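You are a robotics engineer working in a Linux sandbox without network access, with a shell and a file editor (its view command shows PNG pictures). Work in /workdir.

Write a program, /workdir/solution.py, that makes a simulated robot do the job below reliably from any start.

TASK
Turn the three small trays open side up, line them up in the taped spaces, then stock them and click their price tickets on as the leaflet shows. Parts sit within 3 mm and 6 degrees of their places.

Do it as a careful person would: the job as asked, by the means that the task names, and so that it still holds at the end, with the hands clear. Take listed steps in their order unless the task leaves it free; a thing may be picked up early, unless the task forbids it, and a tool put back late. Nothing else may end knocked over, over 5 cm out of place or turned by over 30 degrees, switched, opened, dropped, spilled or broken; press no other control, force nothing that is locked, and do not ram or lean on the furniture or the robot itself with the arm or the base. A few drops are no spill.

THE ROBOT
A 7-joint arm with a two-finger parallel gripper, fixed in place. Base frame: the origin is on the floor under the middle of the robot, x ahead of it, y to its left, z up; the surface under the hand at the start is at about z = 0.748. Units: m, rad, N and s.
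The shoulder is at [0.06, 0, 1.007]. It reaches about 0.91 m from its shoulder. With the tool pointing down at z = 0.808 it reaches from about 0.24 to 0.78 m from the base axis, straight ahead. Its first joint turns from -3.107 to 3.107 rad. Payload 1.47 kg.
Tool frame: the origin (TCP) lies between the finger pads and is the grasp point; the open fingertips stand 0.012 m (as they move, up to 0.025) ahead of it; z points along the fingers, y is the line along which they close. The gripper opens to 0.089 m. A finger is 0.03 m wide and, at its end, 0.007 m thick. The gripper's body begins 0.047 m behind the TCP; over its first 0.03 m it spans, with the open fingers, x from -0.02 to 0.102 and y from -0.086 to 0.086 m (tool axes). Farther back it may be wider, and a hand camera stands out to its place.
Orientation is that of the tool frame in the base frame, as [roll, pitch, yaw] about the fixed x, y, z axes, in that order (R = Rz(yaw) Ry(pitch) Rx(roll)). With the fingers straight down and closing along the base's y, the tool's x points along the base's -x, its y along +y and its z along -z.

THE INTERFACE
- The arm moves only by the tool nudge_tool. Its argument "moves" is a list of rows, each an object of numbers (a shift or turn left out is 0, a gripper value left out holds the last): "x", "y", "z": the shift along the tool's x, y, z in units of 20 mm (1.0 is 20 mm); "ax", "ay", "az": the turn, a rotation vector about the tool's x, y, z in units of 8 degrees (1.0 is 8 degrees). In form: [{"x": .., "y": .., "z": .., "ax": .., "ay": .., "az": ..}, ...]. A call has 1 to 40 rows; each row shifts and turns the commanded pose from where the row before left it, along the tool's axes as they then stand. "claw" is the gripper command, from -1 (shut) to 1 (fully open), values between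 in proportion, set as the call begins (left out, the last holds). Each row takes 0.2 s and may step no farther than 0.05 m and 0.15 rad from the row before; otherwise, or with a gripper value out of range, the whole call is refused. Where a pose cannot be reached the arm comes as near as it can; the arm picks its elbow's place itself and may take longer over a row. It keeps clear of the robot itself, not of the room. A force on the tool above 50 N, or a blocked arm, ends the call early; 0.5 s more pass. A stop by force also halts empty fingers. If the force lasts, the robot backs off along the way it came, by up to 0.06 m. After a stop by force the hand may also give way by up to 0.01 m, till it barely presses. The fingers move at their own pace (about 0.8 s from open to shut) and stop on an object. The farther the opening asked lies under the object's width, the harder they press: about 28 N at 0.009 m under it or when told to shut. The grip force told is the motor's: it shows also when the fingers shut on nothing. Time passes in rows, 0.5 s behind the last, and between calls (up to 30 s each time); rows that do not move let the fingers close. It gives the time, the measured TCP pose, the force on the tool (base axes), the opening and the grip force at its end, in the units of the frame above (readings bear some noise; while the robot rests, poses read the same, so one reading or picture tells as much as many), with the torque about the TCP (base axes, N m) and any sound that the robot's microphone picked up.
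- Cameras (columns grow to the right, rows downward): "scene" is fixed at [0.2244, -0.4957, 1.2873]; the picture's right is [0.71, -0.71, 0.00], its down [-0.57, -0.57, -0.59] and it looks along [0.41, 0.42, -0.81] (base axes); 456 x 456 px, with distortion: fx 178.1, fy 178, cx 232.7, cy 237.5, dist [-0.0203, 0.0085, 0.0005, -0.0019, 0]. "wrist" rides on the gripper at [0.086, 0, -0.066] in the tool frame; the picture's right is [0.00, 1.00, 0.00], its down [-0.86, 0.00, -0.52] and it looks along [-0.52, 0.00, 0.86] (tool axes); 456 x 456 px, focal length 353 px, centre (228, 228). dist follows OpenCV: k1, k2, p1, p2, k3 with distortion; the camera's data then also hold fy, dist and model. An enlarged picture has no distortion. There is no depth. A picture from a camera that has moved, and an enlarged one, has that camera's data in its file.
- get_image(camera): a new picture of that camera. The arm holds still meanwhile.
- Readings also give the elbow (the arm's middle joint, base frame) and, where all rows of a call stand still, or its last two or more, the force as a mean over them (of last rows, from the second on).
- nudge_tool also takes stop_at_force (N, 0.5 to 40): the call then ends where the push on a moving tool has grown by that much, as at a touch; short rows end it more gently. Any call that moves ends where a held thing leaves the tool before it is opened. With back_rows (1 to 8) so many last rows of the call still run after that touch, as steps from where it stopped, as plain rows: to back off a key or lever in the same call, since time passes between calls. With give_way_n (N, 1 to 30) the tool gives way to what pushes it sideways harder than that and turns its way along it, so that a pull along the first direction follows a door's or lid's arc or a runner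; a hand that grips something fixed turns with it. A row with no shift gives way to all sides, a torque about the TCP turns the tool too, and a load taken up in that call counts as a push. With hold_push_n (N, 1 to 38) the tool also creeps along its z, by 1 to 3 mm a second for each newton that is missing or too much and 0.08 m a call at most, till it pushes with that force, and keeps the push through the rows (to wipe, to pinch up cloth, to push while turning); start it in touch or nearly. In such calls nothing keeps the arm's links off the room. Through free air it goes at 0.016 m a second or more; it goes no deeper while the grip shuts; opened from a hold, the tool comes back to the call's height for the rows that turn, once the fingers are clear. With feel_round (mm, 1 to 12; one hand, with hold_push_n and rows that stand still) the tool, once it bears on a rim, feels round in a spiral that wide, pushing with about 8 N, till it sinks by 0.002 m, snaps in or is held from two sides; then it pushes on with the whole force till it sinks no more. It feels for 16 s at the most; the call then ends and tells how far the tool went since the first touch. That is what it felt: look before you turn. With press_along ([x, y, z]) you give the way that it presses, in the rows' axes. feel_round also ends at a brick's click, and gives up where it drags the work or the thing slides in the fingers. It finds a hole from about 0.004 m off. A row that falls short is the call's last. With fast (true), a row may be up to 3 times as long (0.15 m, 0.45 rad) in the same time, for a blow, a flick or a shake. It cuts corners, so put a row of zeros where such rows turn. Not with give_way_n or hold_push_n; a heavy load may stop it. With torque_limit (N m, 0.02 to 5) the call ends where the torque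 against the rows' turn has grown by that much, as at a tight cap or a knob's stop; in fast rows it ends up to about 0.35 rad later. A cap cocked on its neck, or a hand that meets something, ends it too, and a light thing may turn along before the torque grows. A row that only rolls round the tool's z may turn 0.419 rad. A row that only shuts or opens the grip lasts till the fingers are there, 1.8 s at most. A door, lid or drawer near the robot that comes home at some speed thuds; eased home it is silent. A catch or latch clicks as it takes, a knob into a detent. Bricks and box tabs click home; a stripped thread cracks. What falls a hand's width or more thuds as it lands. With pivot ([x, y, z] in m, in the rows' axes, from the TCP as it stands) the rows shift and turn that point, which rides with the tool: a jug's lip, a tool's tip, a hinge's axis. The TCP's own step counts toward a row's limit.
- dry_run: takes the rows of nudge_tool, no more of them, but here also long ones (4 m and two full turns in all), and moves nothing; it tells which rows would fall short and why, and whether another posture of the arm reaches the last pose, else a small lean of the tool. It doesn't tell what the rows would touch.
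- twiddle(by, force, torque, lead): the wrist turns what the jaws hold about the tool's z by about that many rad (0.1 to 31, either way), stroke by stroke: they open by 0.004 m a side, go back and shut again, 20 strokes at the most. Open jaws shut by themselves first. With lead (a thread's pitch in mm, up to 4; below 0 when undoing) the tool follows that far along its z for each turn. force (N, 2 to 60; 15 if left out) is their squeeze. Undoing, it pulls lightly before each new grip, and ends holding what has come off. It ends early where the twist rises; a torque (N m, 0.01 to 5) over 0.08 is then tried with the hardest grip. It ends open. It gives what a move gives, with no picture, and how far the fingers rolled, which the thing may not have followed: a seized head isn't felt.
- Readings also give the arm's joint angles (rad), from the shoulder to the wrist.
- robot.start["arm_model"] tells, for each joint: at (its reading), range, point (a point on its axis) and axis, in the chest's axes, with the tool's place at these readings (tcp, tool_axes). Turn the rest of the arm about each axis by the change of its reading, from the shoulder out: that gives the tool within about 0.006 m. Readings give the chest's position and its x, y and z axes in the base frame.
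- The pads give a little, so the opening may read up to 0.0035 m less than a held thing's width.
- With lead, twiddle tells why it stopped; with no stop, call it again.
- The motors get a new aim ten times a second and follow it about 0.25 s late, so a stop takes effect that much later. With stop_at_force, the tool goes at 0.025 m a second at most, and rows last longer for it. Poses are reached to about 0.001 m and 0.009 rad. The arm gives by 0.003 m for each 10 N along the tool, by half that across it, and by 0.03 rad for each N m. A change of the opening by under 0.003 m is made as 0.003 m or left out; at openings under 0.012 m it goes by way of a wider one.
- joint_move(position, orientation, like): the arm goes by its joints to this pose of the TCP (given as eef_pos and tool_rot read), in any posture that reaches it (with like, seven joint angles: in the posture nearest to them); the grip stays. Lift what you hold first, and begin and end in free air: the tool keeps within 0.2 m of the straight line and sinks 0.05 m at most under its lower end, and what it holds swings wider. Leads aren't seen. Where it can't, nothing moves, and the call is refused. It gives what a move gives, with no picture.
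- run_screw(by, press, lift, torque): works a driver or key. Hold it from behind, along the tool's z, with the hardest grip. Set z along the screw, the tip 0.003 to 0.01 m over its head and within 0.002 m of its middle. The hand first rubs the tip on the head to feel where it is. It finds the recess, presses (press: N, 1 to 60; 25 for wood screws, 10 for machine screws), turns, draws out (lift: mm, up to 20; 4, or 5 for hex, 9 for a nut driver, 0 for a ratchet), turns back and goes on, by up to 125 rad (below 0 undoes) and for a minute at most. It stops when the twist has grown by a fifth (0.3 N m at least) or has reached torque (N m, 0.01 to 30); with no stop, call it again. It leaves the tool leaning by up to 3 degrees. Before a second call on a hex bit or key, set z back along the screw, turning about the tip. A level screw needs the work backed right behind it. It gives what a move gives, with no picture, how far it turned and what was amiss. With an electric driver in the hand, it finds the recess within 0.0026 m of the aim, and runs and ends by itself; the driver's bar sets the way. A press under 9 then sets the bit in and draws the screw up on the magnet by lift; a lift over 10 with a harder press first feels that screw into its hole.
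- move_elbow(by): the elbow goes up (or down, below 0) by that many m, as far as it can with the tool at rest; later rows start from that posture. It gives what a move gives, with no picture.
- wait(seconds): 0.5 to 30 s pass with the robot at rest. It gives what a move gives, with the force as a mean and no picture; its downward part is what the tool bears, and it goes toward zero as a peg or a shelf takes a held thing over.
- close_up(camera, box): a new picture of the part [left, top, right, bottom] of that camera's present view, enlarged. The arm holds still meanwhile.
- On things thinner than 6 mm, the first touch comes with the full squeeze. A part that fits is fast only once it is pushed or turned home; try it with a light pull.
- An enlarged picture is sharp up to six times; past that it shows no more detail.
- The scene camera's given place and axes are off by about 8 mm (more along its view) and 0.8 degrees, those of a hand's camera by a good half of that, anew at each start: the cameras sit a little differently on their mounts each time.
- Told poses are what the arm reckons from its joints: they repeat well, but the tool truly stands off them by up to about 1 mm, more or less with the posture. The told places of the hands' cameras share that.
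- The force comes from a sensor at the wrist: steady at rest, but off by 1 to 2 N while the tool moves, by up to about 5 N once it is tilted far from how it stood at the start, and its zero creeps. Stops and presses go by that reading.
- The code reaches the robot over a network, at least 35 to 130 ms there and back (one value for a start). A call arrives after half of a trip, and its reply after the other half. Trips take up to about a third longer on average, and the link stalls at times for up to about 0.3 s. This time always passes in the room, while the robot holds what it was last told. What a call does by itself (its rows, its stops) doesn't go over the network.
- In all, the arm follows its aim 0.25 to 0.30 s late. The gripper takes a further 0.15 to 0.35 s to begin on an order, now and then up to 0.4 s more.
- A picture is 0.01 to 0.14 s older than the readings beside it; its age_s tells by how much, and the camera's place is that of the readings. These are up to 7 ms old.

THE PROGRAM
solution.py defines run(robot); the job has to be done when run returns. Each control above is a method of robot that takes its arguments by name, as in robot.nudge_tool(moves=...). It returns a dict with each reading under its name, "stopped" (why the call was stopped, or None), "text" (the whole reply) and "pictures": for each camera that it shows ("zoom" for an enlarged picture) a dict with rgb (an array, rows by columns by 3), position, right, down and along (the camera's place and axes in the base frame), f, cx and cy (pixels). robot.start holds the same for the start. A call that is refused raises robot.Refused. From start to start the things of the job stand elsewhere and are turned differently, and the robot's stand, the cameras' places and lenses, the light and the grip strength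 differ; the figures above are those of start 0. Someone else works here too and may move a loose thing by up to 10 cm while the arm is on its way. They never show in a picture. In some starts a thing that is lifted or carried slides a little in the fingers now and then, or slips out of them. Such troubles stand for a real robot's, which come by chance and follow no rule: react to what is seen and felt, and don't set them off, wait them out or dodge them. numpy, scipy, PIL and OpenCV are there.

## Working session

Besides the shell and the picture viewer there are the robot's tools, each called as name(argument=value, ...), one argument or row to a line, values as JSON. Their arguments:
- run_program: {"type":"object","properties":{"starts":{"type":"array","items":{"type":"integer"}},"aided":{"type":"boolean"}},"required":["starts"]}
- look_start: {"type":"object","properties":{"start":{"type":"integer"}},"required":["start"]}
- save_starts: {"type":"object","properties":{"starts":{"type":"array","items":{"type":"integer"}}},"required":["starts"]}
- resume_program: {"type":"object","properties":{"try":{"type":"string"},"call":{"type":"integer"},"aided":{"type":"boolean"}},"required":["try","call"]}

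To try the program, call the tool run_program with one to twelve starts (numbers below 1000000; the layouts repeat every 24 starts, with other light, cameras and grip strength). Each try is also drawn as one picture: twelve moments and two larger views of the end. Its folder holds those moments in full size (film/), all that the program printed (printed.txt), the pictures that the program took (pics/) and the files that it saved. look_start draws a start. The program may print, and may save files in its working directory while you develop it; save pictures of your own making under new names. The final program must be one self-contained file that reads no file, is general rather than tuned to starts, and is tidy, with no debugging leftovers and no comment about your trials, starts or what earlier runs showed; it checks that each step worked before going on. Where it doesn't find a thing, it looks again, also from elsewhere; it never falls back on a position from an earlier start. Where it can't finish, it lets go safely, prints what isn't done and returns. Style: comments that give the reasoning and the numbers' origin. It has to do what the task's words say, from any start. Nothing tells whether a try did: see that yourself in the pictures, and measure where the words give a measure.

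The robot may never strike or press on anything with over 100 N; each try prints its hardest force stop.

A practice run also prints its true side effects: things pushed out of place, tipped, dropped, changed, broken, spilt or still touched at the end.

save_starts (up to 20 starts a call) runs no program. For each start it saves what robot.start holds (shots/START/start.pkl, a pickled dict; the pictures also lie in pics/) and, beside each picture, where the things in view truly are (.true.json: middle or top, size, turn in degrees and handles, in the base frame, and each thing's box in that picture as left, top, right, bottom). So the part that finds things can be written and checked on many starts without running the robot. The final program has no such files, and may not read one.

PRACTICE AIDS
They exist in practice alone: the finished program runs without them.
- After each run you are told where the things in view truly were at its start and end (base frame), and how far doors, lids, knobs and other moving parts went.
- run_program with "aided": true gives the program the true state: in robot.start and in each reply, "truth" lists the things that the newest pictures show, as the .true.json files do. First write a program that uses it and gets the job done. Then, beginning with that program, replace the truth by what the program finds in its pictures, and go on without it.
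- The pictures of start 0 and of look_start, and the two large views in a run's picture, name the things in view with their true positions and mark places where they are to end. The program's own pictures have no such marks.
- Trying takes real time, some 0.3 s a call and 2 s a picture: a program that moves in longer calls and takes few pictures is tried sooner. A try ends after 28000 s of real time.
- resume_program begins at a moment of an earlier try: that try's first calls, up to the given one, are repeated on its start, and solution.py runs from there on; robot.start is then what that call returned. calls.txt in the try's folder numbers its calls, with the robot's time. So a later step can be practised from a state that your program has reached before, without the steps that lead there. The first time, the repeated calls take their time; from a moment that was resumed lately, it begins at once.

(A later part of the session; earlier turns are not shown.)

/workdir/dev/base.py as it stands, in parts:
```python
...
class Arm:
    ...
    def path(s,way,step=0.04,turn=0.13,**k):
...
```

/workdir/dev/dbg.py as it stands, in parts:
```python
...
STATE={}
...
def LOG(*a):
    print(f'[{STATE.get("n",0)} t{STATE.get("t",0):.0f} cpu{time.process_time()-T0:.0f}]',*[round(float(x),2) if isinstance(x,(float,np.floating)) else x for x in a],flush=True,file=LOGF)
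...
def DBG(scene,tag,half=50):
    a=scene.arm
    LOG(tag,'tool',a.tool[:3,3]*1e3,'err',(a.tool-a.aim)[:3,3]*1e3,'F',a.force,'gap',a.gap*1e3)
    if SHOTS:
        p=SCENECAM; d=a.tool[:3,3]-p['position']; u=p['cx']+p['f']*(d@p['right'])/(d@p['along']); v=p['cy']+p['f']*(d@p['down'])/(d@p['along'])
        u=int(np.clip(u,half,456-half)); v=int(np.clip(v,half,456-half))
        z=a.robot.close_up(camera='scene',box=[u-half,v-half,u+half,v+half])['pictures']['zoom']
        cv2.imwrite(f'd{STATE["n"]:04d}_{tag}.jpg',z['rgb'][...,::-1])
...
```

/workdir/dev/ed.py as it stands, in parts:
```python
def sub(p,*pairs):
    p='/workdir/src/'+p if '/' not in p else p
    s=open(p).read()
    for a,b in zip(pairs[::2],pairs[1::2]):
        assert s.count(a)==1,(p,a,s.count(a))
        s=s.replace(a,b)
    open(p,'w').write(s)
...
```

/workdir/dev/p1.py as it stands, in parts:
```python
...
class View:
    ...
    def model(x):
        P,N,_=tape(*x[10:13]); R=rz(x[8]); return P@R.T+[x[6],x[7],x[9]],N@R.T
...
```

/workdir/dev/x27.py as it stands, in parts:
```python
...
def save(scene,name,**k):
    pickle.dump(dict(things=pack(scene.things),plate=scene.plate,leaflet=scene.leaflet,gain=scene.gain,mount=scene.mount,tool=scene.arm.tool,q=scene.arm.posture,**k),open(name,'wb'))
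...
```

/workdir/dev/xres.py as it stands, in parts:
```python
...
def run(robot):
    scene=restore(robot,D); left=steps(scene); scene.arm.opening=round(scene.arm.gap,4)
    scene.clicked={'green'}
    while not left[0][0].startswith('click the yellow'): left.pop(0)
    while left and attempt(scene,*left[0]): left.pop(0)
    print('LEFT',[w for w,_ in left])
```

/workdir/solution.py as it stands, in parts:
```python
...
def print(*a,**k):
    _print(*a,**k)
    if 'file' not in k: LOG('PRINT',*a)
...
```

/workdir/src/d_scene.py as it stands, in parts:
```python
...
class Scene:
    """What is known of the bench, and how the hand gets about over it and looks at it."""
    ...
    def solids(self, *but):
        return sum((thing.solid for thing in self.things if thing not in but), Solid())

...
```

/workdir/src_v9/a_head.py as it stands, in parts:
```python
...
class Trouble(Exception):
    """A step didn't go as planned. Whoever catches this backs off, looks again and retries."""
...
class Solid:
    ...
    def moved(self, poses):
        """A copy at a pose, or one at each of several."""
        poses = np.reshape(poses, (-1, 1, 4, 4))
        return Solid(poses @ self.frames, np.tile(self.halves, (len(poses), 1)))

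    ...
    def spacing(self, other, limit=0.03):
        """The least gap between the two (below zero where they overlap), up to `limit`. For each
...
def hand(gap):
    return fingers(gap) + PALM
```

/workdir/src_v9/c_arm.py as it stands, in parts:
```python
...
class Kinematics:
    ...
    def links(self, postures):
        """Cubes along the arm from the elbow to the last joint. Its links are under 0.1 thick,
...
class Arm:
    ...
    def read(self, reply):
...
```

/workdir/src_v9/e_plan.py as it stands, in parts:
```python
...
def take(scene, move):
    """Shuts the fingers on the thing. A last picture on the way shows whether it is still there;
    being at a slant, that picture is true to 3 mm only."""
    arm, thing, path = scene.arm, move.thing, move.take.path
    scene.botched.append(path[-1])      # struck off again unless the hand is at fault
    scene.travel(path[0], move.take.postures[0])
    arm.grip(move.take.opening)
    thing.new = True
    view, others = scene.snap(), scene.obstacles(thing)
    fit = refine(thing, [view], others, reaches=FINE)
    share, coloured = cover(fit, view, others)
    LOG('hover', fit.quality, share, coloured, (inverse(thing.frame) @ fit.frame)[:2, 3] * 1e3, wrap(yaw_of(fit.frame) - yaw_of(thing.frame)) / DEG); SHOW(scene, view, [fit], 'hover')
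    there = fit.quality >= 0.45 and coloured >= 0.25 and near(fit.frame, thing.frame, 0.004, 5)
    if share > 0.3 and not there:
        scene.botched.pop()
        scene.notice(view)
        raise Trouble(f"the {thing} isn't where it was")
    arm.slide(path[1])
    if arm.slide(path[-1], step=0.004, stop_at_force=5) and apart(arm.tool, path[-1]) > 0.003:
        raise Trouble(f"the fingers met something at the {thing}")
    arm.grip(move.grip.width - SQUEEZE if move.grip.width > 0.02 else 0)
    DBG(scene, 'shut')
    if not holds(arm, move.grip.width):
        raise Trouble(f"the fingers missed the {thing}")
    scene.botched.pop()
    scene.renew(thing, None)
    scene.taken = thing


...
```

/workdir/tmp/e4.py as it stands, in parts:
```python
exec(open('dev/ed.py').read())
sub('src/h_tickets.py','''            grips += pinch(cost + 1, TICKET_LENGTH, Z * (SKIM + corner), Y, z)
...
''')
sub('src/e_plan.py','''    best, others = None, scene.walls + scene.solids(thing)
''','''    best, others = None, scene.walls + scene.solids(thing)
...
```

```bash
cd /workdir; grep -n "MOVE\|DRAG\|PRINT\|examined\|pinched\|shifted\|seen\|tumbled\|stock" runs/067_start56/log.txt | cut -c1-200
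```

```text
3:[12 t1831 cpu1] examined yellow ticket lying 0.99 [ -86.  -131.8    0. ] z [ 0.8 -0.6 -0.2] x [-0.2  0.1 -1. ]
5:[25 t1845 cpu2] examined yellow ticket lying 0.96 [ -85.9 -131.8    0. ] z [ 0.8 -0.6 -0.2] x [-0.2  0.1 -1. ]
6:[33 t1861 cpu2] pinched tool [ 480.6 -142.1  804.5] err [-0.1 -0.1 -0.6] F [0.  0.7 0.8] gap 3.2
7:[34 t1865 cpu2] shifted tool [ 480.7 -190.7  804.6] err [ 0.3  1.4 -0.5] F [-1.1  2.8  1. ] gap 3.2
9:[47 t1882 cpu3] examined yellow ticket lying 0.97 [ -85.5 -131.8    0. ] z [ 0.8 -0.6 -0.2] x [-0.2  0.1 -1. ]
10:[47 t1882 cpu26] MOVE ticket yellow lying -> lying cost 7.33 grip 1.5 tilt 11.31 11.31 open 33.0 33.0 rooms 2.61 2.16 from [ -85.5 -131.8    0. ] to [ 170. -160.  -16.]
16:[86 t1957 cpu26] examined yellow ticket lying 0.96 [ 169.6 -160.2  -16. ] z [ 0.8 -0.5 -0.2] x [-0.2  0.1 -1. ]
17:[86 t1957 cpu27] MOVE ticket yellow lying -> up cost 2.49 grip 0.88 tilt 36.0 58.31 open 88.7 88.7 rooms 0.3 0.19 from [ 169.6 -160.2  -16. ] to [ 170. -120.  -16.]
23:[123 t2007 cpu28] examined yellow ticket up 0.99 [ 169.7 -118.4  -16. ] z [0. 0. 1.] x [ 0.5 -0.9  0. ]
24:[123 t2007 cpu28] MOVE ticket yellow up -> up cost 2.94 grip 0.0 tilt 0.0 0.0 open 28.0 28.0 rooms 1.08 1.86 from [ 169.7 -118.4  -16. ] to [-125.    0.    0.]
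44:[175 t2071 cpu29] examined yellow ticket up 1.0 [-125.4   -0.2    0. ] z [0. 0. 1.] x [-1.  0.  0.]
47:[190 t2088 cpu29] examined blue ticket up 1.0 [ 173.3 -298.1  -16. ] z [0. 0. 1.] x [-0.4 -0.9  0. ]
48:[190 t2088 cpu29] MOVE ticket blue up -> up cost 2.72 grip 0.0 tilt 0.0 0.0 open 28.0 28.0 rooms 1.14 1.58 from [ 173.3 -298.1  -16. ] to [-125. -238.    0.]
68:[246 t2160 cpu30] examined blue ticket up 0.98 [-124.9 -238.2    0. ] z [0. 0. 1.] x [-1.  0.  0.]
70:[251 t2167 cpu30] seen green up [ 0.3 -0.2  0. ] -0.37 0.96 1 0.0
71:[251 t2167 cpu31] stock green [(array([0.4, 0.3]), 0.2, 1.0), (array([-1.1,  0.3]), -0.0, 0.99), (array([0.2, 0.5]), 0.1, 0.98)]
73:[256 t2175 cpu31] seen yellow up [ 0.2 -0.2  0. ] 0.2 0.96 1 0.0
74:[256 t2175 cpu31] stock yellow [(array([0.4, 0.8]), -0.1, 1.0), (array([0.1, 0.5]), -0.2, 0.98), (array([0. , 0.8]), -0.1, 1.0)]
76:[259 t2178 cpu31] seen blue up [  0.7 -48.1   0. ] -0.69 0.91 1 0.0
77:[264 t2188 cpu31] pinched tool [ 480.7 -191.2  804.9] err [-0.4 -0.  -0.2] F [-1.1  0.7  0.9] gap 3.2
78:[265 t2192 cpu31] shifted tool [ 480.2 -142.2  805.1] err [-0.2 -0.1 -0. ] F [-1. -2.  0.] gap 3.2
79:[271 t2200 cpu31] seen blue up [ 0.1 -0.7  0. ] 0.79 0.86 1 0.0
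80:[271 t2200 cpu31] stock blue [(array([-2.8,  0.3]), 0.3, 1.0), (array([-0.1,  0.2]), 0.4, 1.0), (array([-0.3,  0.7]), 0.3, 1.0)]
81:[271 t2200 cpu32] MOVE carton blue up -> up cost 5.01 grip 0.0 tilt 0.0 0.0 open 43.6 43.6 rooms 2.47 2.55 from [  -2.8 -238.     3. ] to [   0.  -238.4    3. ]
85:[288 t2226 cpu33] seen blue up [ 0.1 -0.6  0. ] 0.79 0.86 1 0.0
86:[288 t2226 cpu33] stock blue [(array([0.1, 1. ]), -0.1, 1.0), (array([-0.1,  0.3]), 0.4, 1.0), (array([-0.2,  0.8]), 0.3, 1.0)]
87:[288 t2226 cpu33] PRINT LEFT []
```

View /workdir/runs/067_start56/film.png

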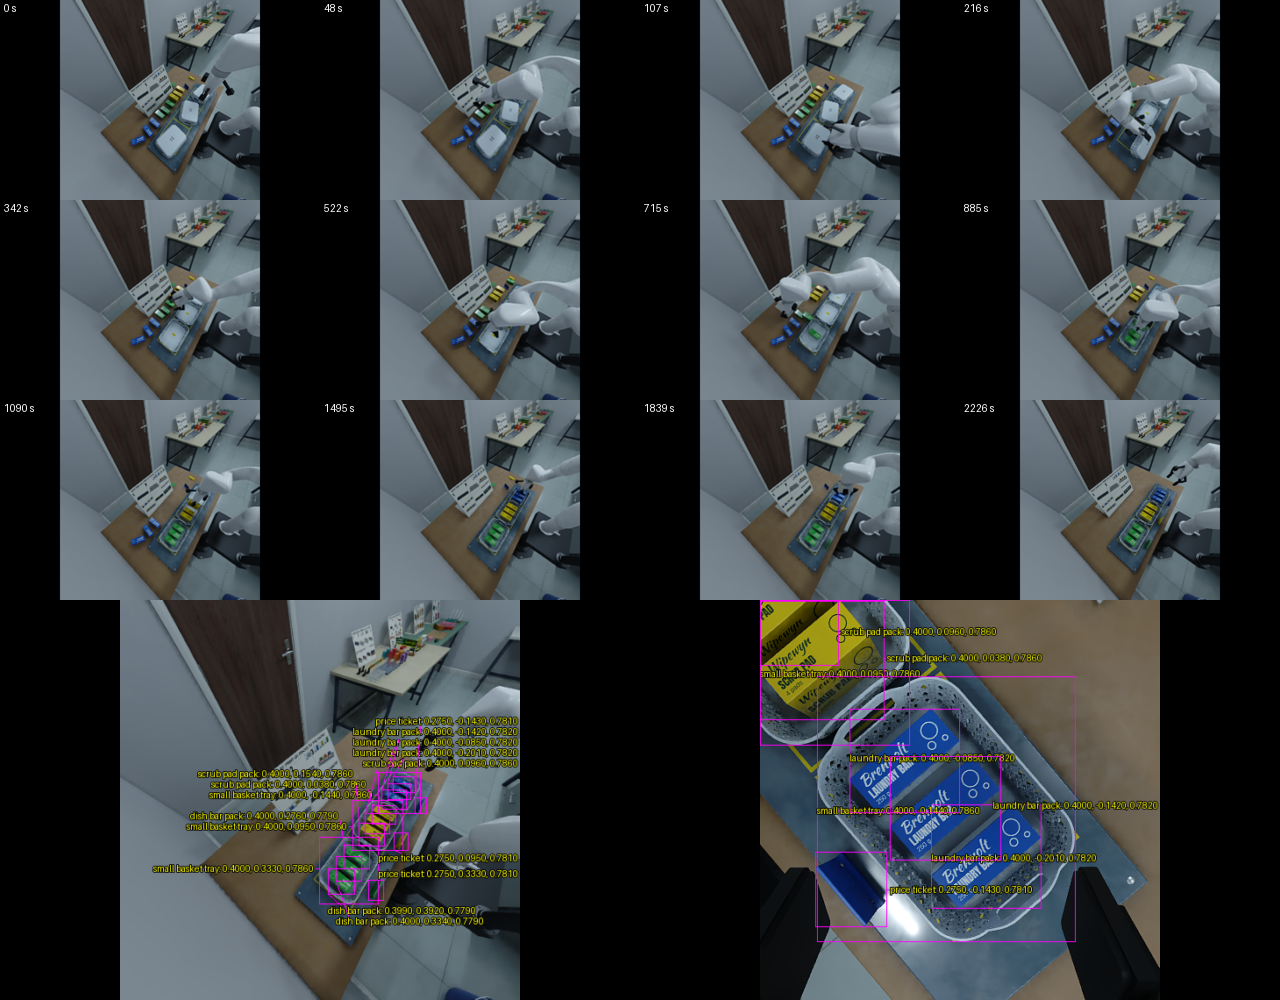

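```bash
cd /workdir; cp -r src src_v10; python dev/final.py; wc solution.py; grep -n -i "start [0-9]\|trial\b\|debug\|LOG(\|DBG(\|SHOW(\|KEEP(\|pickle\|open(" solution.py | head -20; grep -n "part_trays" -A20 solution.py | head -50
```

```text
2554 lines; over 100: 0 max 100
long get_bearings 47
  2553  16450 126599 solution.py
613:    trials = [trial for kind, state in (("carton", "up"), ("ticket", "lying"), ("ticket", "up"))
614:              for trial in match(Thing(kind, colour, state, pose(place)), view, evidence, reach)]
1304:        trials.sort(key=lambda trial: trial[0])
2426:    return [trial[1:] for trial in sorted(trials, key=lambda trial: trial[0])]
2452:def part_trays(scene, thing):
2453-    """Gets out a thing that has fallen between the corners of two trays, by sliding the outer one
2454-    50 mm aside; the plate has 90 mm to spare there. The tray's next check lines it up again.
2455-    Gives whether the thing was in such a place."""
2456-    y = apply(inverse(scene.plate), thing.centre)[1]
2457-    colour = "green" if y > 0 else "blue"
2458-    tray, aside = scene.all("tray", colour)[0], scene.space(colour) @ pose(0.05 * np.sign(y) * Y)
2459-    if (abs(abs(y) - SPACE_PITCH / 2) > 0.05 or thing.solid.spacing(tray.solid) > 0.025
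2460-            or scene.tray_at(thing.place) or near(tray.frame, aside, 0.025, 10)):
2461-        return False
2462-    shift_tray(scene, tray, aside)
2463-    thing = scene.examine(thing.colour, thing.place, thing)
2464-    move = thing and set_aside(scene, thing)
2465-    if move:
2466-        carry(scene, move)
2467-    return True
2468-
2469-
2470-def advance(scene, thing, move):
2471-    """Makes the move. If none was found, the thing is slid out, or else a neighbour has to go."""
2472-    if move:
--
2474:    elif not drag(scene, thing) and not part_trays(scene, thing):
2475-        make_room(scene, thing.solid, 0.04, thing)
2476-
2477-
2478-def right_up(scene, thing):
2479-    """Stands a thing that is askew on a free spot. If the hand can't turn it so far, a ticket is
2480-    laid down, and a carton stood on its end, from where it can be taken by any two sides."""
2481-    grips = any_grips(thing)
2482-    move = plan_move(scene, thing, grips, free_goals(scene, thing, "up"))
2483-    if not move and thing.kind == "ticket":
2484-        move = plan_move(scene, thing, grips, free_goals(scene, thing, "lying"))
2485-    elif not move:
2486-        middle = Z * CARTON[thing.colour][0] / 2
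2487-        ends = [pose(middle, turn(Y * side * np.pi / 2)) @ pose(-thing.middle) for side in (1, -1)]
2488-        goals = [goal for lie in ends for goal in free_goals(scene, thing, "askew", lie)]
2489-        can_lay = can_take(scene, carton_grips(thing, (-45, 45), (0.03, -0.03)), thing)
2490-        move = plan_move(scene, thing, grips, goals, can_lay)
2491-    advance(scene, thing, move or set_aside(scene, thing))
2492-
2493-
2494-def clear_up(scene):
```

run_program(
  starts=[20,21,22,23,57,58,60,62,63,64,65,66],
)

```text
start 20: the program ran to its end; ended at 1542 s after 1140 calls; force stops 0; side effects: none; picture: runs/068_start20/film.png
truly, at the start (base frame, m): 
truly, at the end (base frame, m): small basket tray middle [0.4, 0.234, 0.786], turned -90.0 degrees; small basket tray middle [0.399, -0.004, 0.786], turned -90.0 degrees; small basket tray middle [0.4, -0.242, 0.786], turned -90.0 degrees; dish bar pack middle [0.401, 0.292, 0.779], turned 0.0 degrees; dish bar pack middle [0.4, 0.235, 0.779], turned 0.0 degrees; dish bar pack middle [0.4, 0.176, 0.779], turned 0.0 degrees; scrub pad pack middle [0.399, -0.003, 0.786], turned 0.0 degrees; scrub pad pack middle [0.399, 0.054, 0.786], turned 0.0 degrees; scrub pad pack middle [0.4, -0.062, 0.786], turned 0.0 degrees; laundry bar pack middle [0.4, -0.3, 0.782], turned 0.0 degrees; laundry bar pack middle [0.4, -0.184, 0.782], turned 0.0 degrees; laundry bar pack middle [0.399, -0.241, 0.782], turned 0.0 degrees; price ticket middle [0.275, -0.243, 0.781], turned -90.0 degrees
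Trying to stock the blue cartons: stopped in row 5: the held thing left the tool; the commanded pose is now the measured one.
All done.

start 21: the program ran to its end; ended at 1459 s after 1060 calls; force stops 0; side effects: none; picture: runs/068_start21/film.png
truly, at the start (base frame, m): 
truly, at the end (base frame, m): small basket tray middle [0.4, 0.083, 0.786], turned -90.0 degrees; small basket tray middle [0.4, -0.155, 0.786], turned -90.0 degrees; small basket tray middle [0.4, -0.393, 0.786], turned -90.0 degrees; dish bar pack middle [0.401, 0.084, 0.779], turned 0.0 degrees; scrub pad pack middle [0.4, -0.212, 0.786], turned 0.0 degrees; laundry bar pack middle [0.401, -0.451, 0.782], turned 0.0 degrees; laundry bar pack middle [0.4, -0.334, 0.782], turned 0.0 degrees; laundry bar pack middle [0.401, -0.392, 0.782], turned 0.0 degrees; price ticket middle [0.275, -0.155, 0.781], turned -90.0 degrees; price ticket middle [0.275, -0.393, 0.781], turned -90.0 degrees
All done.

start 22: the program ran to its end; ended at 1993 s after 1394 calls; force stops 0; side effects: none; picture: runs/068_start22/film.png
truly, at the start (base frame, m): 
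truly, at the end (base frame, m): small basket tray middle [0.401, 0.133, 0.786], turned -90.0 degrees; small basket tray middle [0.402, -0.104, 0.786], turned -90.0 degrees; small basket tray middle [0.402, -0.343, 0.786], turned -90.0 degrees; dish bar pack middle [0.4, 0.191, 0.779], turned 0.0 degrees; dish bar pack middle [0.4, 0.132, 0.779], turned 0.0 degrees; dish bar pack middle [0.4, 0.074, 0.779], turned 0.0 degrees; scrub pad pack middle [0.401, -0.105, 0.786], turned 1.0 degrees; scrub pad pack middle [0.402, -0.163, 0.786], turned 0.0 degrees; scrub pad pack middle [0.401, -0.047, 0.786], turned 0.0 degrees; laundry bar pack middle [0.402, -0.401, 0.782], turned 0.0 degrees; laundry bar pack middle [0.402, -0.343, 0.782], turned 0.0 degrees; laundry bar pack middle [0.401, -0.285, 0.782], turned 0.0 degrees; price ticket middle [0.275, 0.133, 0.781], turned -90.0 degrees; price ticket middle [0.275, -0.105, 0.781], turned -90.0 degrees; price ticket middle [0.275, -0.343, 0.781], turned -90.0 degrees
Trying to stock the blue cartons: stopped in row 5: the held thing left the tool; the commanded pose is now the measured one.
Trying to click the yellow ticket on: stopped in row 5: the held thing left the tool; the commanded pose is now the measured one.
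All done.

start 23: the program ran to its end; ended at 1483 s after 1080 calls; force stops 0; side effects: none; picture: runs/068_start23/film.png
truly, at the start (base frame, m): 
truly, at the end (base frame, m): small basket tray middle [0.45, -0.005, 0.786], turned -90.0 degrees; small basket tray middle [0.45, -0.242, 0.786], turned -90.0 degrees; scrub pad pack middle [0.45, -0.005, 0.786], turned 0.0 degrees; scrub pad pack middle [0.45, 0.054, 0.786], turned 0.0 degrees; scrub pad pack middle [0.45, -0.063, 0.786], turned 0.0 degrees; laundry bar pack middle [0.451, -0.3, 0.782], turned 0.0 degrees; laundry bar pack middle [0.45, -0.184, 0.782], turned 0.0 degrees; laundry bar pack middle [0.449, -0.242, 0.782], turned 0.0 degrees; price ticket middle [0.325, 0.233, 0.781], turned -90.0 degrees; price ticket middle [0.325, -0.005, 0.781], turned -90.0 degrees; price ticket middle [0.325, -0.243, 0.781], turned -90.0 degrees
Trying to slide the tray for the green cartons up to the studs: the fingers found nothing to press on.
All done.

start 57: the program ran to its end; ended at 1560 s after 1139 calls; force stops 0; side effects: none; picture: runs/068_start57/film.png
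truly, at the start (base frame, m): 
truly, at the end (base frame, m): small basket tray middle [0.401, 0.133, 0.786], turned -90.0 degrees; small basket tray middle [0.4, -0.106, 0.786], turned -90.0 degrees; small basket tray middle [0.4, -0.343, 0.786], turned -90.0 degrees; dish bar pack middle [0.401, 0.134, 0.779], turned -1.0 degrees; dish bar pack middle [0.4, 0.192, 0.779], turned 0.0 degrees; dish bar pack middle [0.401, 0.076, 0.779], turned 0.0 degrees; scrub pad pack middle [0.4, -0.046, 0.786], turned 0.0 degrees; scrub pad pack middle [0.401, -0.105, 0.786], turned 0.0 degrees; scrub pad pack middle [0.4, -0.163, 0.786], turned 0.0 degrees; laundry bar pack middle [0.401, -0.4, 0.782], turned 0.0 degrees; laundry bar pack middle [0.401, -0.284, 0.782], turned 0.0 degrees; laundry bar pack middle [0.401, -0.343, 0.782], turned 0.0 degrees; price ticket middle [0.275, 0.133, 0.781], turned -90.0 degrees; price ticket middle [0.275, -0.105, 0.781], turned -90.0 degrees; price ticket middle [0.275, -0.343, 0.781], turned -90.0 degrees
All done.

start 58: the program ran to its end; ended at 1360 s after 969 calls; force stops 0; side effects: none; picture: runs/068_start58/film.png
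truly, at the start (base frame, m): 
truly, at the end (base frame, m): small basket tray middle [0.4, 0.181, 0.786], turned -90.0 degrees; small basket tray middle [0.401, -0.055, 0.786], turned -90.0 degrees; small basket tray middle [0.4, -0.293, 0.786], turned -90.0 degrees; dish bar pack middle [0.4, 0.181, 0.779], turned 0.0 degrees; dish bar pack middle [0.4, 0.123, 0.779], turned 0.0 degrees; dish bar pack middle [0.4, 0.239, 0.779], turned 0.0 degrees; scrub pad pack middle [0.401, 0.002, 0.786], turned 0.0 degrees; scrub pad pack middle [0.401, -0.114, 0.786], turned 0.0 degrees; scrub pad pack middle [0.401, -0.056, 0.786], turned 0.0 degrees; laundry bar pack middle [0.401, -0.352, 0.782], turned 0.0 degrees; laundry bar pack middle [0.4, -0.235, 0.782], turned 0.0 degrees; laundry bar pack middle [0.4, -0.294, 0.782], turned 0.0 degrees; price ticket middle [0.275, 0.183, 0.781], turned -90.0 degrees; price ticket middle [0.275, -0.055, 0.781], turned -90.0 degrees; price ticket middle [0.275, -0.293, 0.781], turned -90.0 degrees
All done.

start 60: the program ran to its end; ended at 1194 s after 898 calls; force stops 0; side effects: none; picture: runs/068_start60/film.png
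truly, at the start (base frame, m): 
truly, at the end (base frame, m): small basket tray middle [0.451, 0.233, 0.786], turned -90.0 degrees; small basket tray middle [0.451, -0.005, 0.786], turned -90.0 degrees; small basket tray middle [0.451, -0.244, 0.786], turned -89.0 degrees; scrub pad pack middle [0.451, -0.005, 0.786], turned 0.0 degrees; scrub pad pack middle [0.451, -0.063, 0.786], turned 0.0 degrees; laundry bar pack middle [0.451, -0.301, 0.782], turned 0.0 degrees; laundry bar pack middle [0.45, -0.185, 0.782], turned 0.0 degrees; laundry bar pack middle [0.451, -0.243, 0.782], turned 1.0 degrees; price ticket middle [0.325, 0.233, 0.781], turned -90.0 degrees; price ticket middle [0.325, -0.005, 0.781], turned -90.0 degrees; price ticket middle [0.325, -0.243, 0.781], turned -90.0 degrees
All done.

start 62: the program ran to its end; ended at 1655 s after 1178 calls; force stops 0; side effects: none; picture: runs/068_start62/film.png
truly, at the start (base frame, m): 
truly, at the end (base frame, m): small basket tray middle [0.401, 0.133, 0.786], turned -90.0 degrees; small basket tray middle [0.402, -0.106, 0.786], turned -90.0 degrees; small basket tray middle [0.401, -0.343, 0.786], turned -90.0 degrees; dish bar pack middle [0.4, 0.133, 0.779], turned 0.0 degrees; dish bar pack middle [0.401, 0.075, 0.779], turned 0.0 degrees; dish bar pack middle [0.401, 0.191, 0.779], turned 0.0 degrees; scrub pad pack middle [0.401, -0.048, 0.786], turned 0.0 degrees; scrub pad pack middle [0.401, -0.164, 0.786], turned 0.0 degrees; laundry bar pack middle [0.4, -0.402, 0.782], turned 0.0 degrees; laundry bar pack middle [0.401, -0.286, 0.782], turned 0.0 degrees; laundry bar pack middle [0.4, -0.344, 0.782], turned 0.0 degrees; price ticket middle [0.275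, -0.343, 0.781], turned -90.0 degrees
Trying to stock the blue cartons: the fingers met something at the blue carton.
All done.

start 63: the program ran to its end; ended at 1458 s after 1043 calls; force stops 0; side effects: none; picture: runs/068_start63/film.png
truly, at the start (base frame, m): 
truly, at the end (base frame, m): small basket tray middle [0.399, 0.184, 0.786], turned -90.0 degrees; small basket tray middle [0.4, -0.056, 0.786], turned -90.0 degrees; small basket tray middle [0.4, -0.293, 0.786], turned -90.0 degrees; dish bar pack middle [0.399, 0.183, 0.779], turned 0.0 degrees; dish bar pack middle [0.4, 0.126, 0.779], turned 0.0 degrees; dish bar pack middle [0.4, 0.242, 0.779], turned 0.0 degrees; scrub pad pack middle [0.4, -0.055, 0.786], turned 0.0 degrees; scrub pad pack middle [0.4, 0.003, 0.786], turned 0.0 degrees; scrub pad pack middle [0.399, -0.113, 0.786], turned 0.0 degrees; laundry bar pack middle [0.4, -0.235, 0.782], turned 0.0 degrees; laundry bar pack middle [0.4, -0.292, 0.782], turned 0.0 degrees; laundry bar pack middle [0.401, -0.35, 0.782], turned 0.0 degrees; price ticket middle [0.275, 0.183, 0.781], turned -90.0 degrees; price ticket middle [0.275, -0.055, 0.781], turned -90.0 degrees; price ticket middle [0.275, -0.293, 0.781], turned -90.0 degrees; leaflet middle [0.79, -0.099, 0.873], turned -88.0 degrees
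Trying to stock the green cartons: stopped in row 5: the held thing left the tool; the commanded pose is now the measured one.
All done.

start 64: the program ran to its end; ended at 1414 s after 1042 calls; force stops 0; side effects: none; picture: runs/068_start64/film.png
truly, at the start (base frame, m): 
truly, at the end (base frame, m): small basket tray middle [0.4, 0.433, 0.786], turned -90.0 degrees; small basket tray middle [0.4, 0.194, 0.786], turned -90.0 degrees; small basket tray middle [0.4, -0.044, 0.786], turned -90.0 degrees; dish bar pack middle [0.4, 0.376, 0.779], turned 0.0 degrees; dish bar pack middle [0.4, 0.491, 0.779], turned -1.0 degrees; dish bar pack middle [0.399, 0.433, 0.779], turned -1.0 degrees; scrub pad pack middle [0.401, 0.252, 0.786], turned 0.0 degrees; scrub pad pack middle [0.4, 0.137, 0.786], turned 0.0 degrees; scrub pad pack middle [0.4, 0.194, 0.786], turned 0.0 degrees; laundry bar pack middle [0.4, 0.015, 0.782], turned 0.0 degrees; laundry bar pack middle [0.399, -0.101, 0.782], turned 0.0 degrees; laundry bar pack middle [0.399, -0.042, 0.782], turned 0.0 degrees; price ticket middle [0.275, 0.433, 0.781], turned -90.0 degrees; price ticket middle [0.275, 0.195, 0.781], turned -90.0 degrees; price ticket middle [0.275, -0.043, 0.781], turned -90.0 degrees
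All done.

start 65: the program ran to its end; ended at 1468 s after 1094 calls; force stops 0; side effects: none; picture: runs/068_start65/film.png
truly, at the start (base frame, m): 
truly, at the end (base frame, m): small basket tray middle [0.451, 0.183, 0.786], turned -90.0 degrees; small basket tray middle [0.45, -0.054, 0.786], turned -90.0 degrees; small basket tray middle [0.449, -0.294, 0.786], turned -90.0 degrees; dish bar pack middle [0.45, 0.183, 0.779], turned 0.0 degrees; dish bar pack middle [0.451, 0.242, 0.779], turned 0.0 degrees; dish bar pack middle [0.45, 0.125, 0.779], turned 0.0 degrees; scrub pad pack middle [0.45, -0.054, 0.786], turned 0.0 degrees; scrub pad pack middle [0.45, -0.112, 0.786], turned 0.0 degrees; scrub pad pack middle [0.45, 0.004, 0.786], turned 0.0 degrees; laundry bar pack middle [0.449, -0.293, 0.782], turned 0.0 degrees; laundry bar pack middle [0.449, -0.235, 0.782], turned 0.0 degrees; laundry bar pack middle [0.449, -0.351, 0.782], turned 0.0 degrees; price ticket middle [0.325, 0.183, 0.781], turned -90.0 degrees; price ticket middle [0.325, -0.055, 0.781], turned -90.0 degrees; price ticket middle [0.325, -0.293, 0.781], turned -90.0 degrees
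Trying to stock the green cartons: the fingers met something at the green carton.
Trying to stock the green cartons: the fingers met something at the green carton.
All done.

start 66: the program ran to its end; ended at 1784 s after 1369 calls; force stops 0; side effects: none; picture: runs/068_start66/film.png
truly, at the start (base frame, m): 
truly, at the end (base frame, m): small basket tray middle [0.5, 0.184, 0.786], turned -90.0 degrees; small basket tray middle [0.5, -0.055, 0.786], turned -90.0 degrees; small basket tray middle [0.5, -0.294, 0.786], turned -90.0 degrees; scrub pad pack middle [0.501, -0.112, 0.786], turned 0.0 degrees; laundry bar pack middle [0.5, -0.351, 0.782], turned 0.0 degrees; laundry bar pack middle [0.5, -0.235, 0.782], turned 0.0 degrees; laundry bar pack middle [0.501, -0.293, 0.782], turned 0.0 degrees; price ticket middle [0.375, -0.055, 0.781], turned -90.0 degrees; price ticket middle [0.375, -0.293, 0.781], turned -90.0 degrees
Trying to stock the blue cartons: the blue carton met something.
Trying to click the green ticket on: the held thing left the tool; the commanded pose is now the measured one.
Trying to click the blue ticket on: stopped in row 5: the held thing left the tool; the commanded pose is now the measured one.
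Trying to click the blue ticket on: the blue ticket has slipped.
All done.
```

```bash
cd /workdir; cp solution.py tmp/final_068.py; ls runs/068_start20 runs/068_start20/film; ls runs/068_start20/pics | tail -5; cat dev/mont.py; python -c "
import cv2;print(cv2.imread('runs/068_start20/film.png').shape)"
```

```text
runs/068_start20:
calls.txt
film
film.png
pics
printed.txt
solution.py

runs/068_start20/film:
00_0s.png
01_47s.png
02_103s.png
03_145s.png
04_231s.png
05_359s.png
06_548s.png
07_714s.png
08_880s.png
09_1028s.png
10_1266s.png
11_1542s.png
989_wrist.png
993_wrist.json
993_wrist.png
997_wrist.json
997_wrist.png
import sys,glob
from PIL import Image, ImageDraw
def mont(fs,out,cols=3,size=600):
    rows=(len(fs)+cols-1)//cols
    im=Image.new('RGB',(cols*size,rows*size))
    for i,f in enumerate(fs):
        a=Image.open(f).convert('RGB'); s=size/max(a.size); a=a.resize((int(a.size[0]*s),int(a.size[1]*s)),Image.LANCZOS)
        ImageDraw.Draw(a).text((4,4),f.split('/')[-1],fill='red')
        im.paste(a,((i%cols)*size,(i//cols)*size))
    im.save(out)
if __name__=='__main__':
    mont(sys.argv[3:],'tmp/a.png',int(sys.argv[1]),int(sys.argv[2]))
(1000, 1280, 3)
```

```bash
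cd /workdir; cat > dev/last.py <<'E'
"""usage: last.py N run... : the last N wrist pictures of each run, one run a row (two runs if N==3)"""
import sys,glob,os
from PIL import Image, ImageDraw
n=int(sys.argv[1]); fs=[]
for r in sys.argv[2:]:
    fs+=sorted(glob.glob(f'/workdir/runs/{r}/pics/*_wrist.png'),key=lambda f:int(os.path.basename(f).split('_')[0]))[-n:]
cols,size=6,300; rows=(len(fs)+cols-1)//cols; im=Image.new('RGB',(cols*size,rows*size))
for i,f in enumerate(fs):
    a=Image.open(f).convert('RGB').resize((size,size),Image.LANCZOS); ImageDraw.Draw(a).text((4,4),f.split('/')[-3]+' '+f.split('/')[-1][:-10],fill='red'); im.paste(a,((i%cols)*size,(i//cols)*size))
im.save('/workdir/tmp/a.png')
E
python dev/last.py 3 068_start{20,21,23,60,62,66}
```

```text
(no output)
```

View /workdir/tmp/a.png

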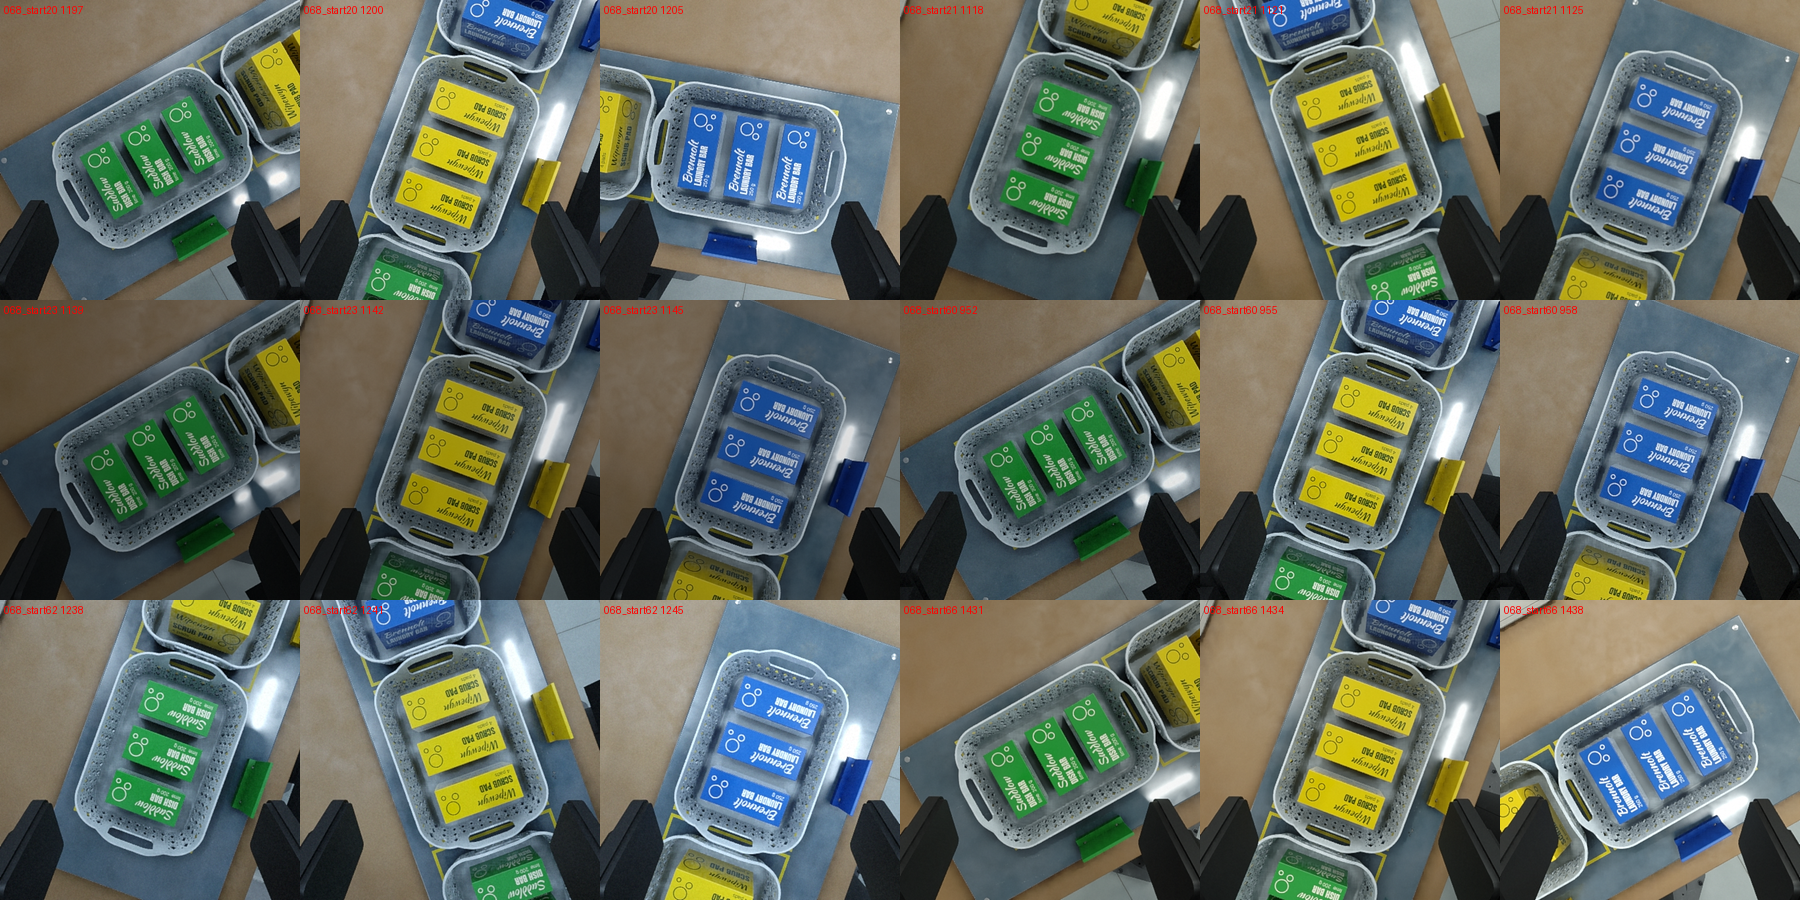

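```bash
cd /workdir; for s in 65 62 66 23; do echo == $s; cat runs/068_start$s/printed.txt | head; grep -n -v " nudge_tool$\| joint_move$\| wait$\| get_image$" runs/068_start$s/calls.txt | head -5; done; awk '{if(p=="nudge_tool"&&$4=="wait") print $0; p=$4}' runs/068_start65/calls.txt | head -60 | tr '\n' ';'
```

```text
== 65
Trying to stock the green cartons: the fingers met something at the green carton.
Trying to stock the green cartons: the fingers met something at the green carton.
All done.
== 62
Trying to stock the blue cartons: the fingers met something at the blue carton.
All done.
== 66
Trying to stock the blue cartons: the blue carton met something.
Trying to click the green ticket on: the held thing left the tool; the commanded pose is now the measured one.
Trying to click the blue ticket on: stopped in row 5: the held thing left the tool; the commanded pose is now the measured one.
Trying to click the blue ticket on: the blue ticket has slipped.
All done.
== 23
Trying to slide the tray for the green cartons up to the studs: the fingers found nothing to press on.
All done.
197 293.9 s wait;201 299.9 s wait;266 386.8 s wait;270 393.5 s wait;336 481.4 s wait;392 559.1 s wait;417 594.0 s wait;435 619.3 s wait;460 656.8 s wait;483 687.6 s wait;512 729.2 s wait;544 772.8 s wait;577 816.6 s wait;600 848.7 s wait;650 917.9 s wait;683 962.0 s wait;772 1077.3 s wait;883 1218.9 s wait;1031 1397.3 s wait;
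```

```bash
cd /workdir; sed -n '186,204p;255,272p' runs/068_start65/calls.txt | awk '{printf "%s:%s:%s  ",$1,$2,substr($4,1,5)}'; echo; cat > dev/pics.py <<'E'
"""usage: pics.py run cols size from to [from to ...] : wrist pictures of these calls"""
import sys,glob,os
sys.path.insert(0,'/workdir/dev'); from PIL import Image, ImageDraw
run='/workdir/runs/'+sys.argv[1]; cols,size=int(sys.argv[2]),int(sys.argv[3]); R=list(map(int,sys.argv[4:]))
fs=sorted(glob.glob(run+'/pics/*_wrist.png'),key=lambda f:int(os.path.basename(f).split('_')[0]))[1:]
ns=[int(l.split()[0]) for l in open(run+'/calls.txt') if 'get_image' in l][-len(fs):]
sel=[(n,f) for n,f in zip(ns,fs) if any(a<=n<=b for a,b in zip(R[::2],R[1::2]))]
rows=(len(sel)+cols-1)//cols; im=Image.new('RGB',(cols*size,rows*size))
for i,(n,f) in enumerate(sel):
    a=Image.open(f).convert('RGB').resize((size,size),Image.LANCZOS); ImageDraw.Draw(a).text((4,4),f'{n} {os.path.basename(f)}',fill='red'); im.paste(a,((i%cols)*size,(i//cols)*size))
im.save('/workdir/tmp/a.png')
E
python dev/pics.py 068_start65 4 400 192 222 260 290
```

```text
186:278.5:get_i  187:280.6:joint  188:282.6:joint  189:283.6:wait  190:283.7:get_i  191:286.1:joint  192:287.9:joint  193:288.9:wait  194:289.0:get_i  195:291.4:joint  196:292.8:nudge  197:293.9:wait  198:293.9:get_i  199:294.8:nudge  200:298.8:nudge  201:299.9:wait  202:302.5:nudge  203:303.9:nudge  204:305.7:joint  255:370.7:joint  256:371.8:wait  257:371.8:get_i  258:375.2:joint  259:376.8:joint  260:377.9:wait  261:377.9:get_i  262:380.7:joint  263:382.5:joint  264:384.4:joint  265:385.8:nudge  266:386.8:wait  267:386.9:get_i  268:388.5:nudge  269:392.5:nudge  270:393.5:wait  271:396.9:nudge  272:398.3:nudge  
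```

View /workdir/tmp/a.png

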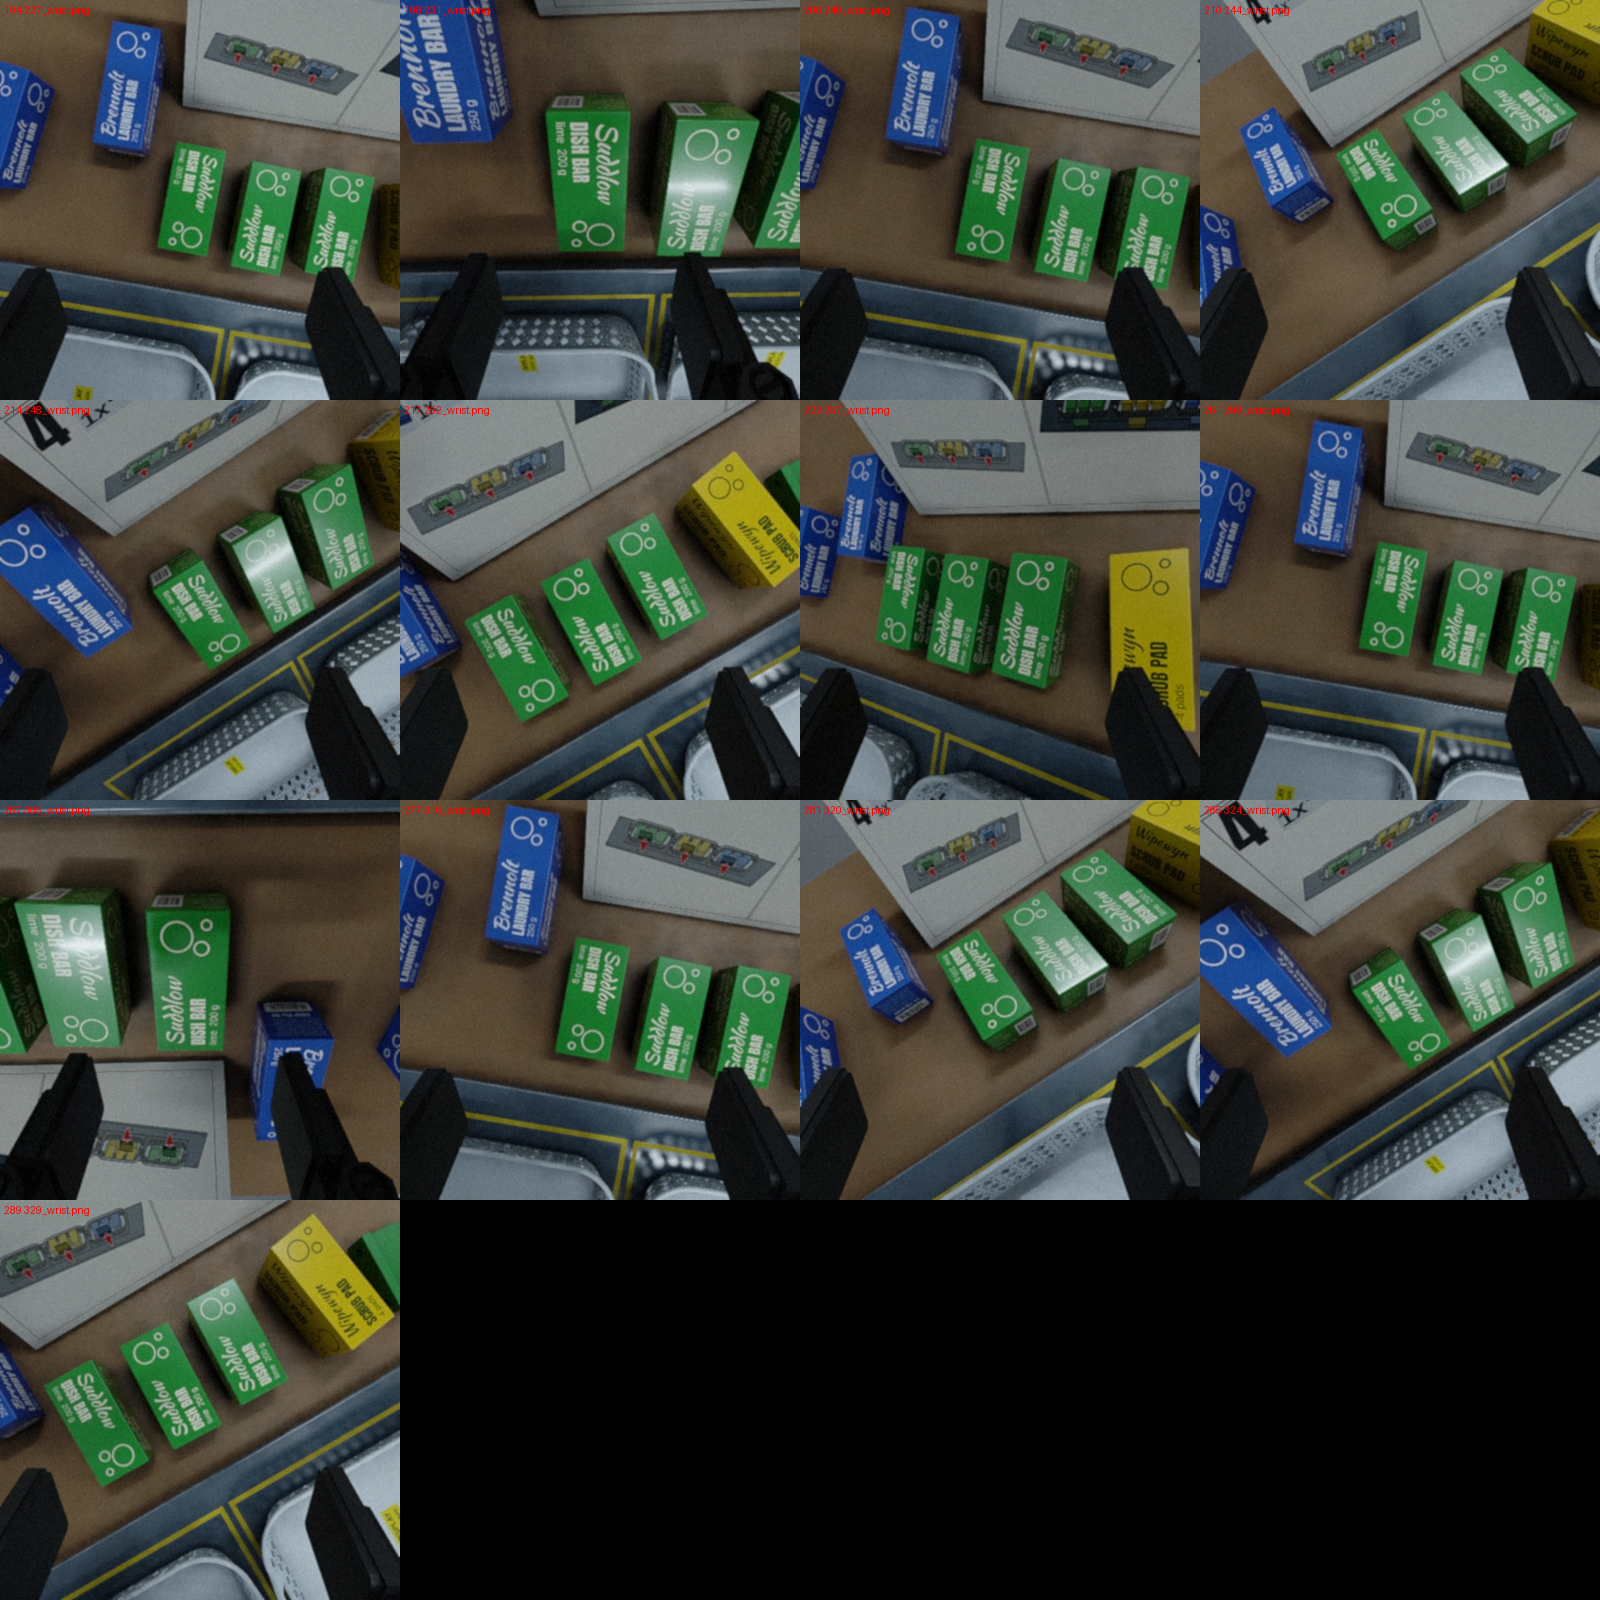

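```bash
cd /workdir; python - <<'E'
exec(open('dev/ed.py').read())
sub('e_plan.py','''        raise Trouble(f"the fingers met something at the {thing}")''','''        DBG(scene, 'met')
        raise Trouble(f"the fingers met something at the {thing}")''')
E
cat > dev/x32.py <<'E'
# stop early
_back=Scene.back_off
def back_off(self):
    a=self.arm
    LOG('BACK',a.tool[:3,3]*1e3,a.force,[(str(t),round(hand(round(a.gap,3)).moved(a.tool).spacing(t.solid)*1e3,1)) for t in self.things if hand(round(a.gap,3)).moved(a.tool).spacing(t.solid)<0.02],'walls',hand(round(a.gap,3)).moved(a.tool).spacing(self.walls)*1e3,'links',a.model.links(a.posture).spacing(self.walls+self.ground+self.solids())*1e3)
    p=a.robot.get_image(camera='wrist')
    if a.force[2]>2: globals()['SHOTS']=True; DBG(self,'back',40); globals()['SHOTS']=False
    _back(self)
Scene.back_off=back_off
_travel=Scene.travel
def travel(self,*a):
    if STATE.get('t',0)>LIMIT: raise SystemExit
    return _travel(self,*a)
Scene.travel=travel
_run2=run
def run(robot):
    try: _run2(robot)
    except SystemExit: print('time is up')
LIMIT=480
E
dev/build.sh dev/x32.py
```

```text
(no output)
```

run_program(
  starts=[65],
)

```text
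start 65: the program ran to its end; ended at 482 s after 340 calls; force stops 0; side effects: none; picture: runs/069_start65/film.png
truly, at the start (base frame, m): 
truly, at the end (base frame, m): small basket tray middle [0.451, 0.184, 0.786], turned -90.0 degrees; small basket tray middle [0.449, -0.054, 0.786], turned -90.0 degrees; small basket tray middle [0.45, -0.294, 0.786], turned -90.0 degrees; dish bar pack middle [0.45, 0.184, 0.779], turned 0.0 degrees; dish bar pack middle [0.645, 0.052, 0.76], turned -2.0 degrees; dish bar pack middle [0.65, -0.009, 0.76], turned -2.0 degrees; scrub pad pack middle [0.652, -0.088, 0.767], turned 9.0 degrees; scrub pad pack middle [0.725, -0.373, 0.767], turned 87.0 degrees; scrub pad pack middle [0.626, -0.298, 0.767], turned 77.0 degrees; laundry bar pack middle [0.684, 0.29, 0.763], turned -7.0 degrees; laundry bar pack middle [0.732, 0.184, 0.763], turned 0.0 degrees; price ticket middle [0.641, -0.168, 0.747], turned -1.0 degrees; price ticket middle [0.632, -0.412, 0.747], turned -50.0 degrees; price ticket middle [0.621, -0.549, 0.747], turned 60.0 degrees; leaflet middle [0.835, -0.069, 0.873], turned -89.0 degrees
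Trying to stock the green cartons: the fingers met something at the green carton.
time is up
```

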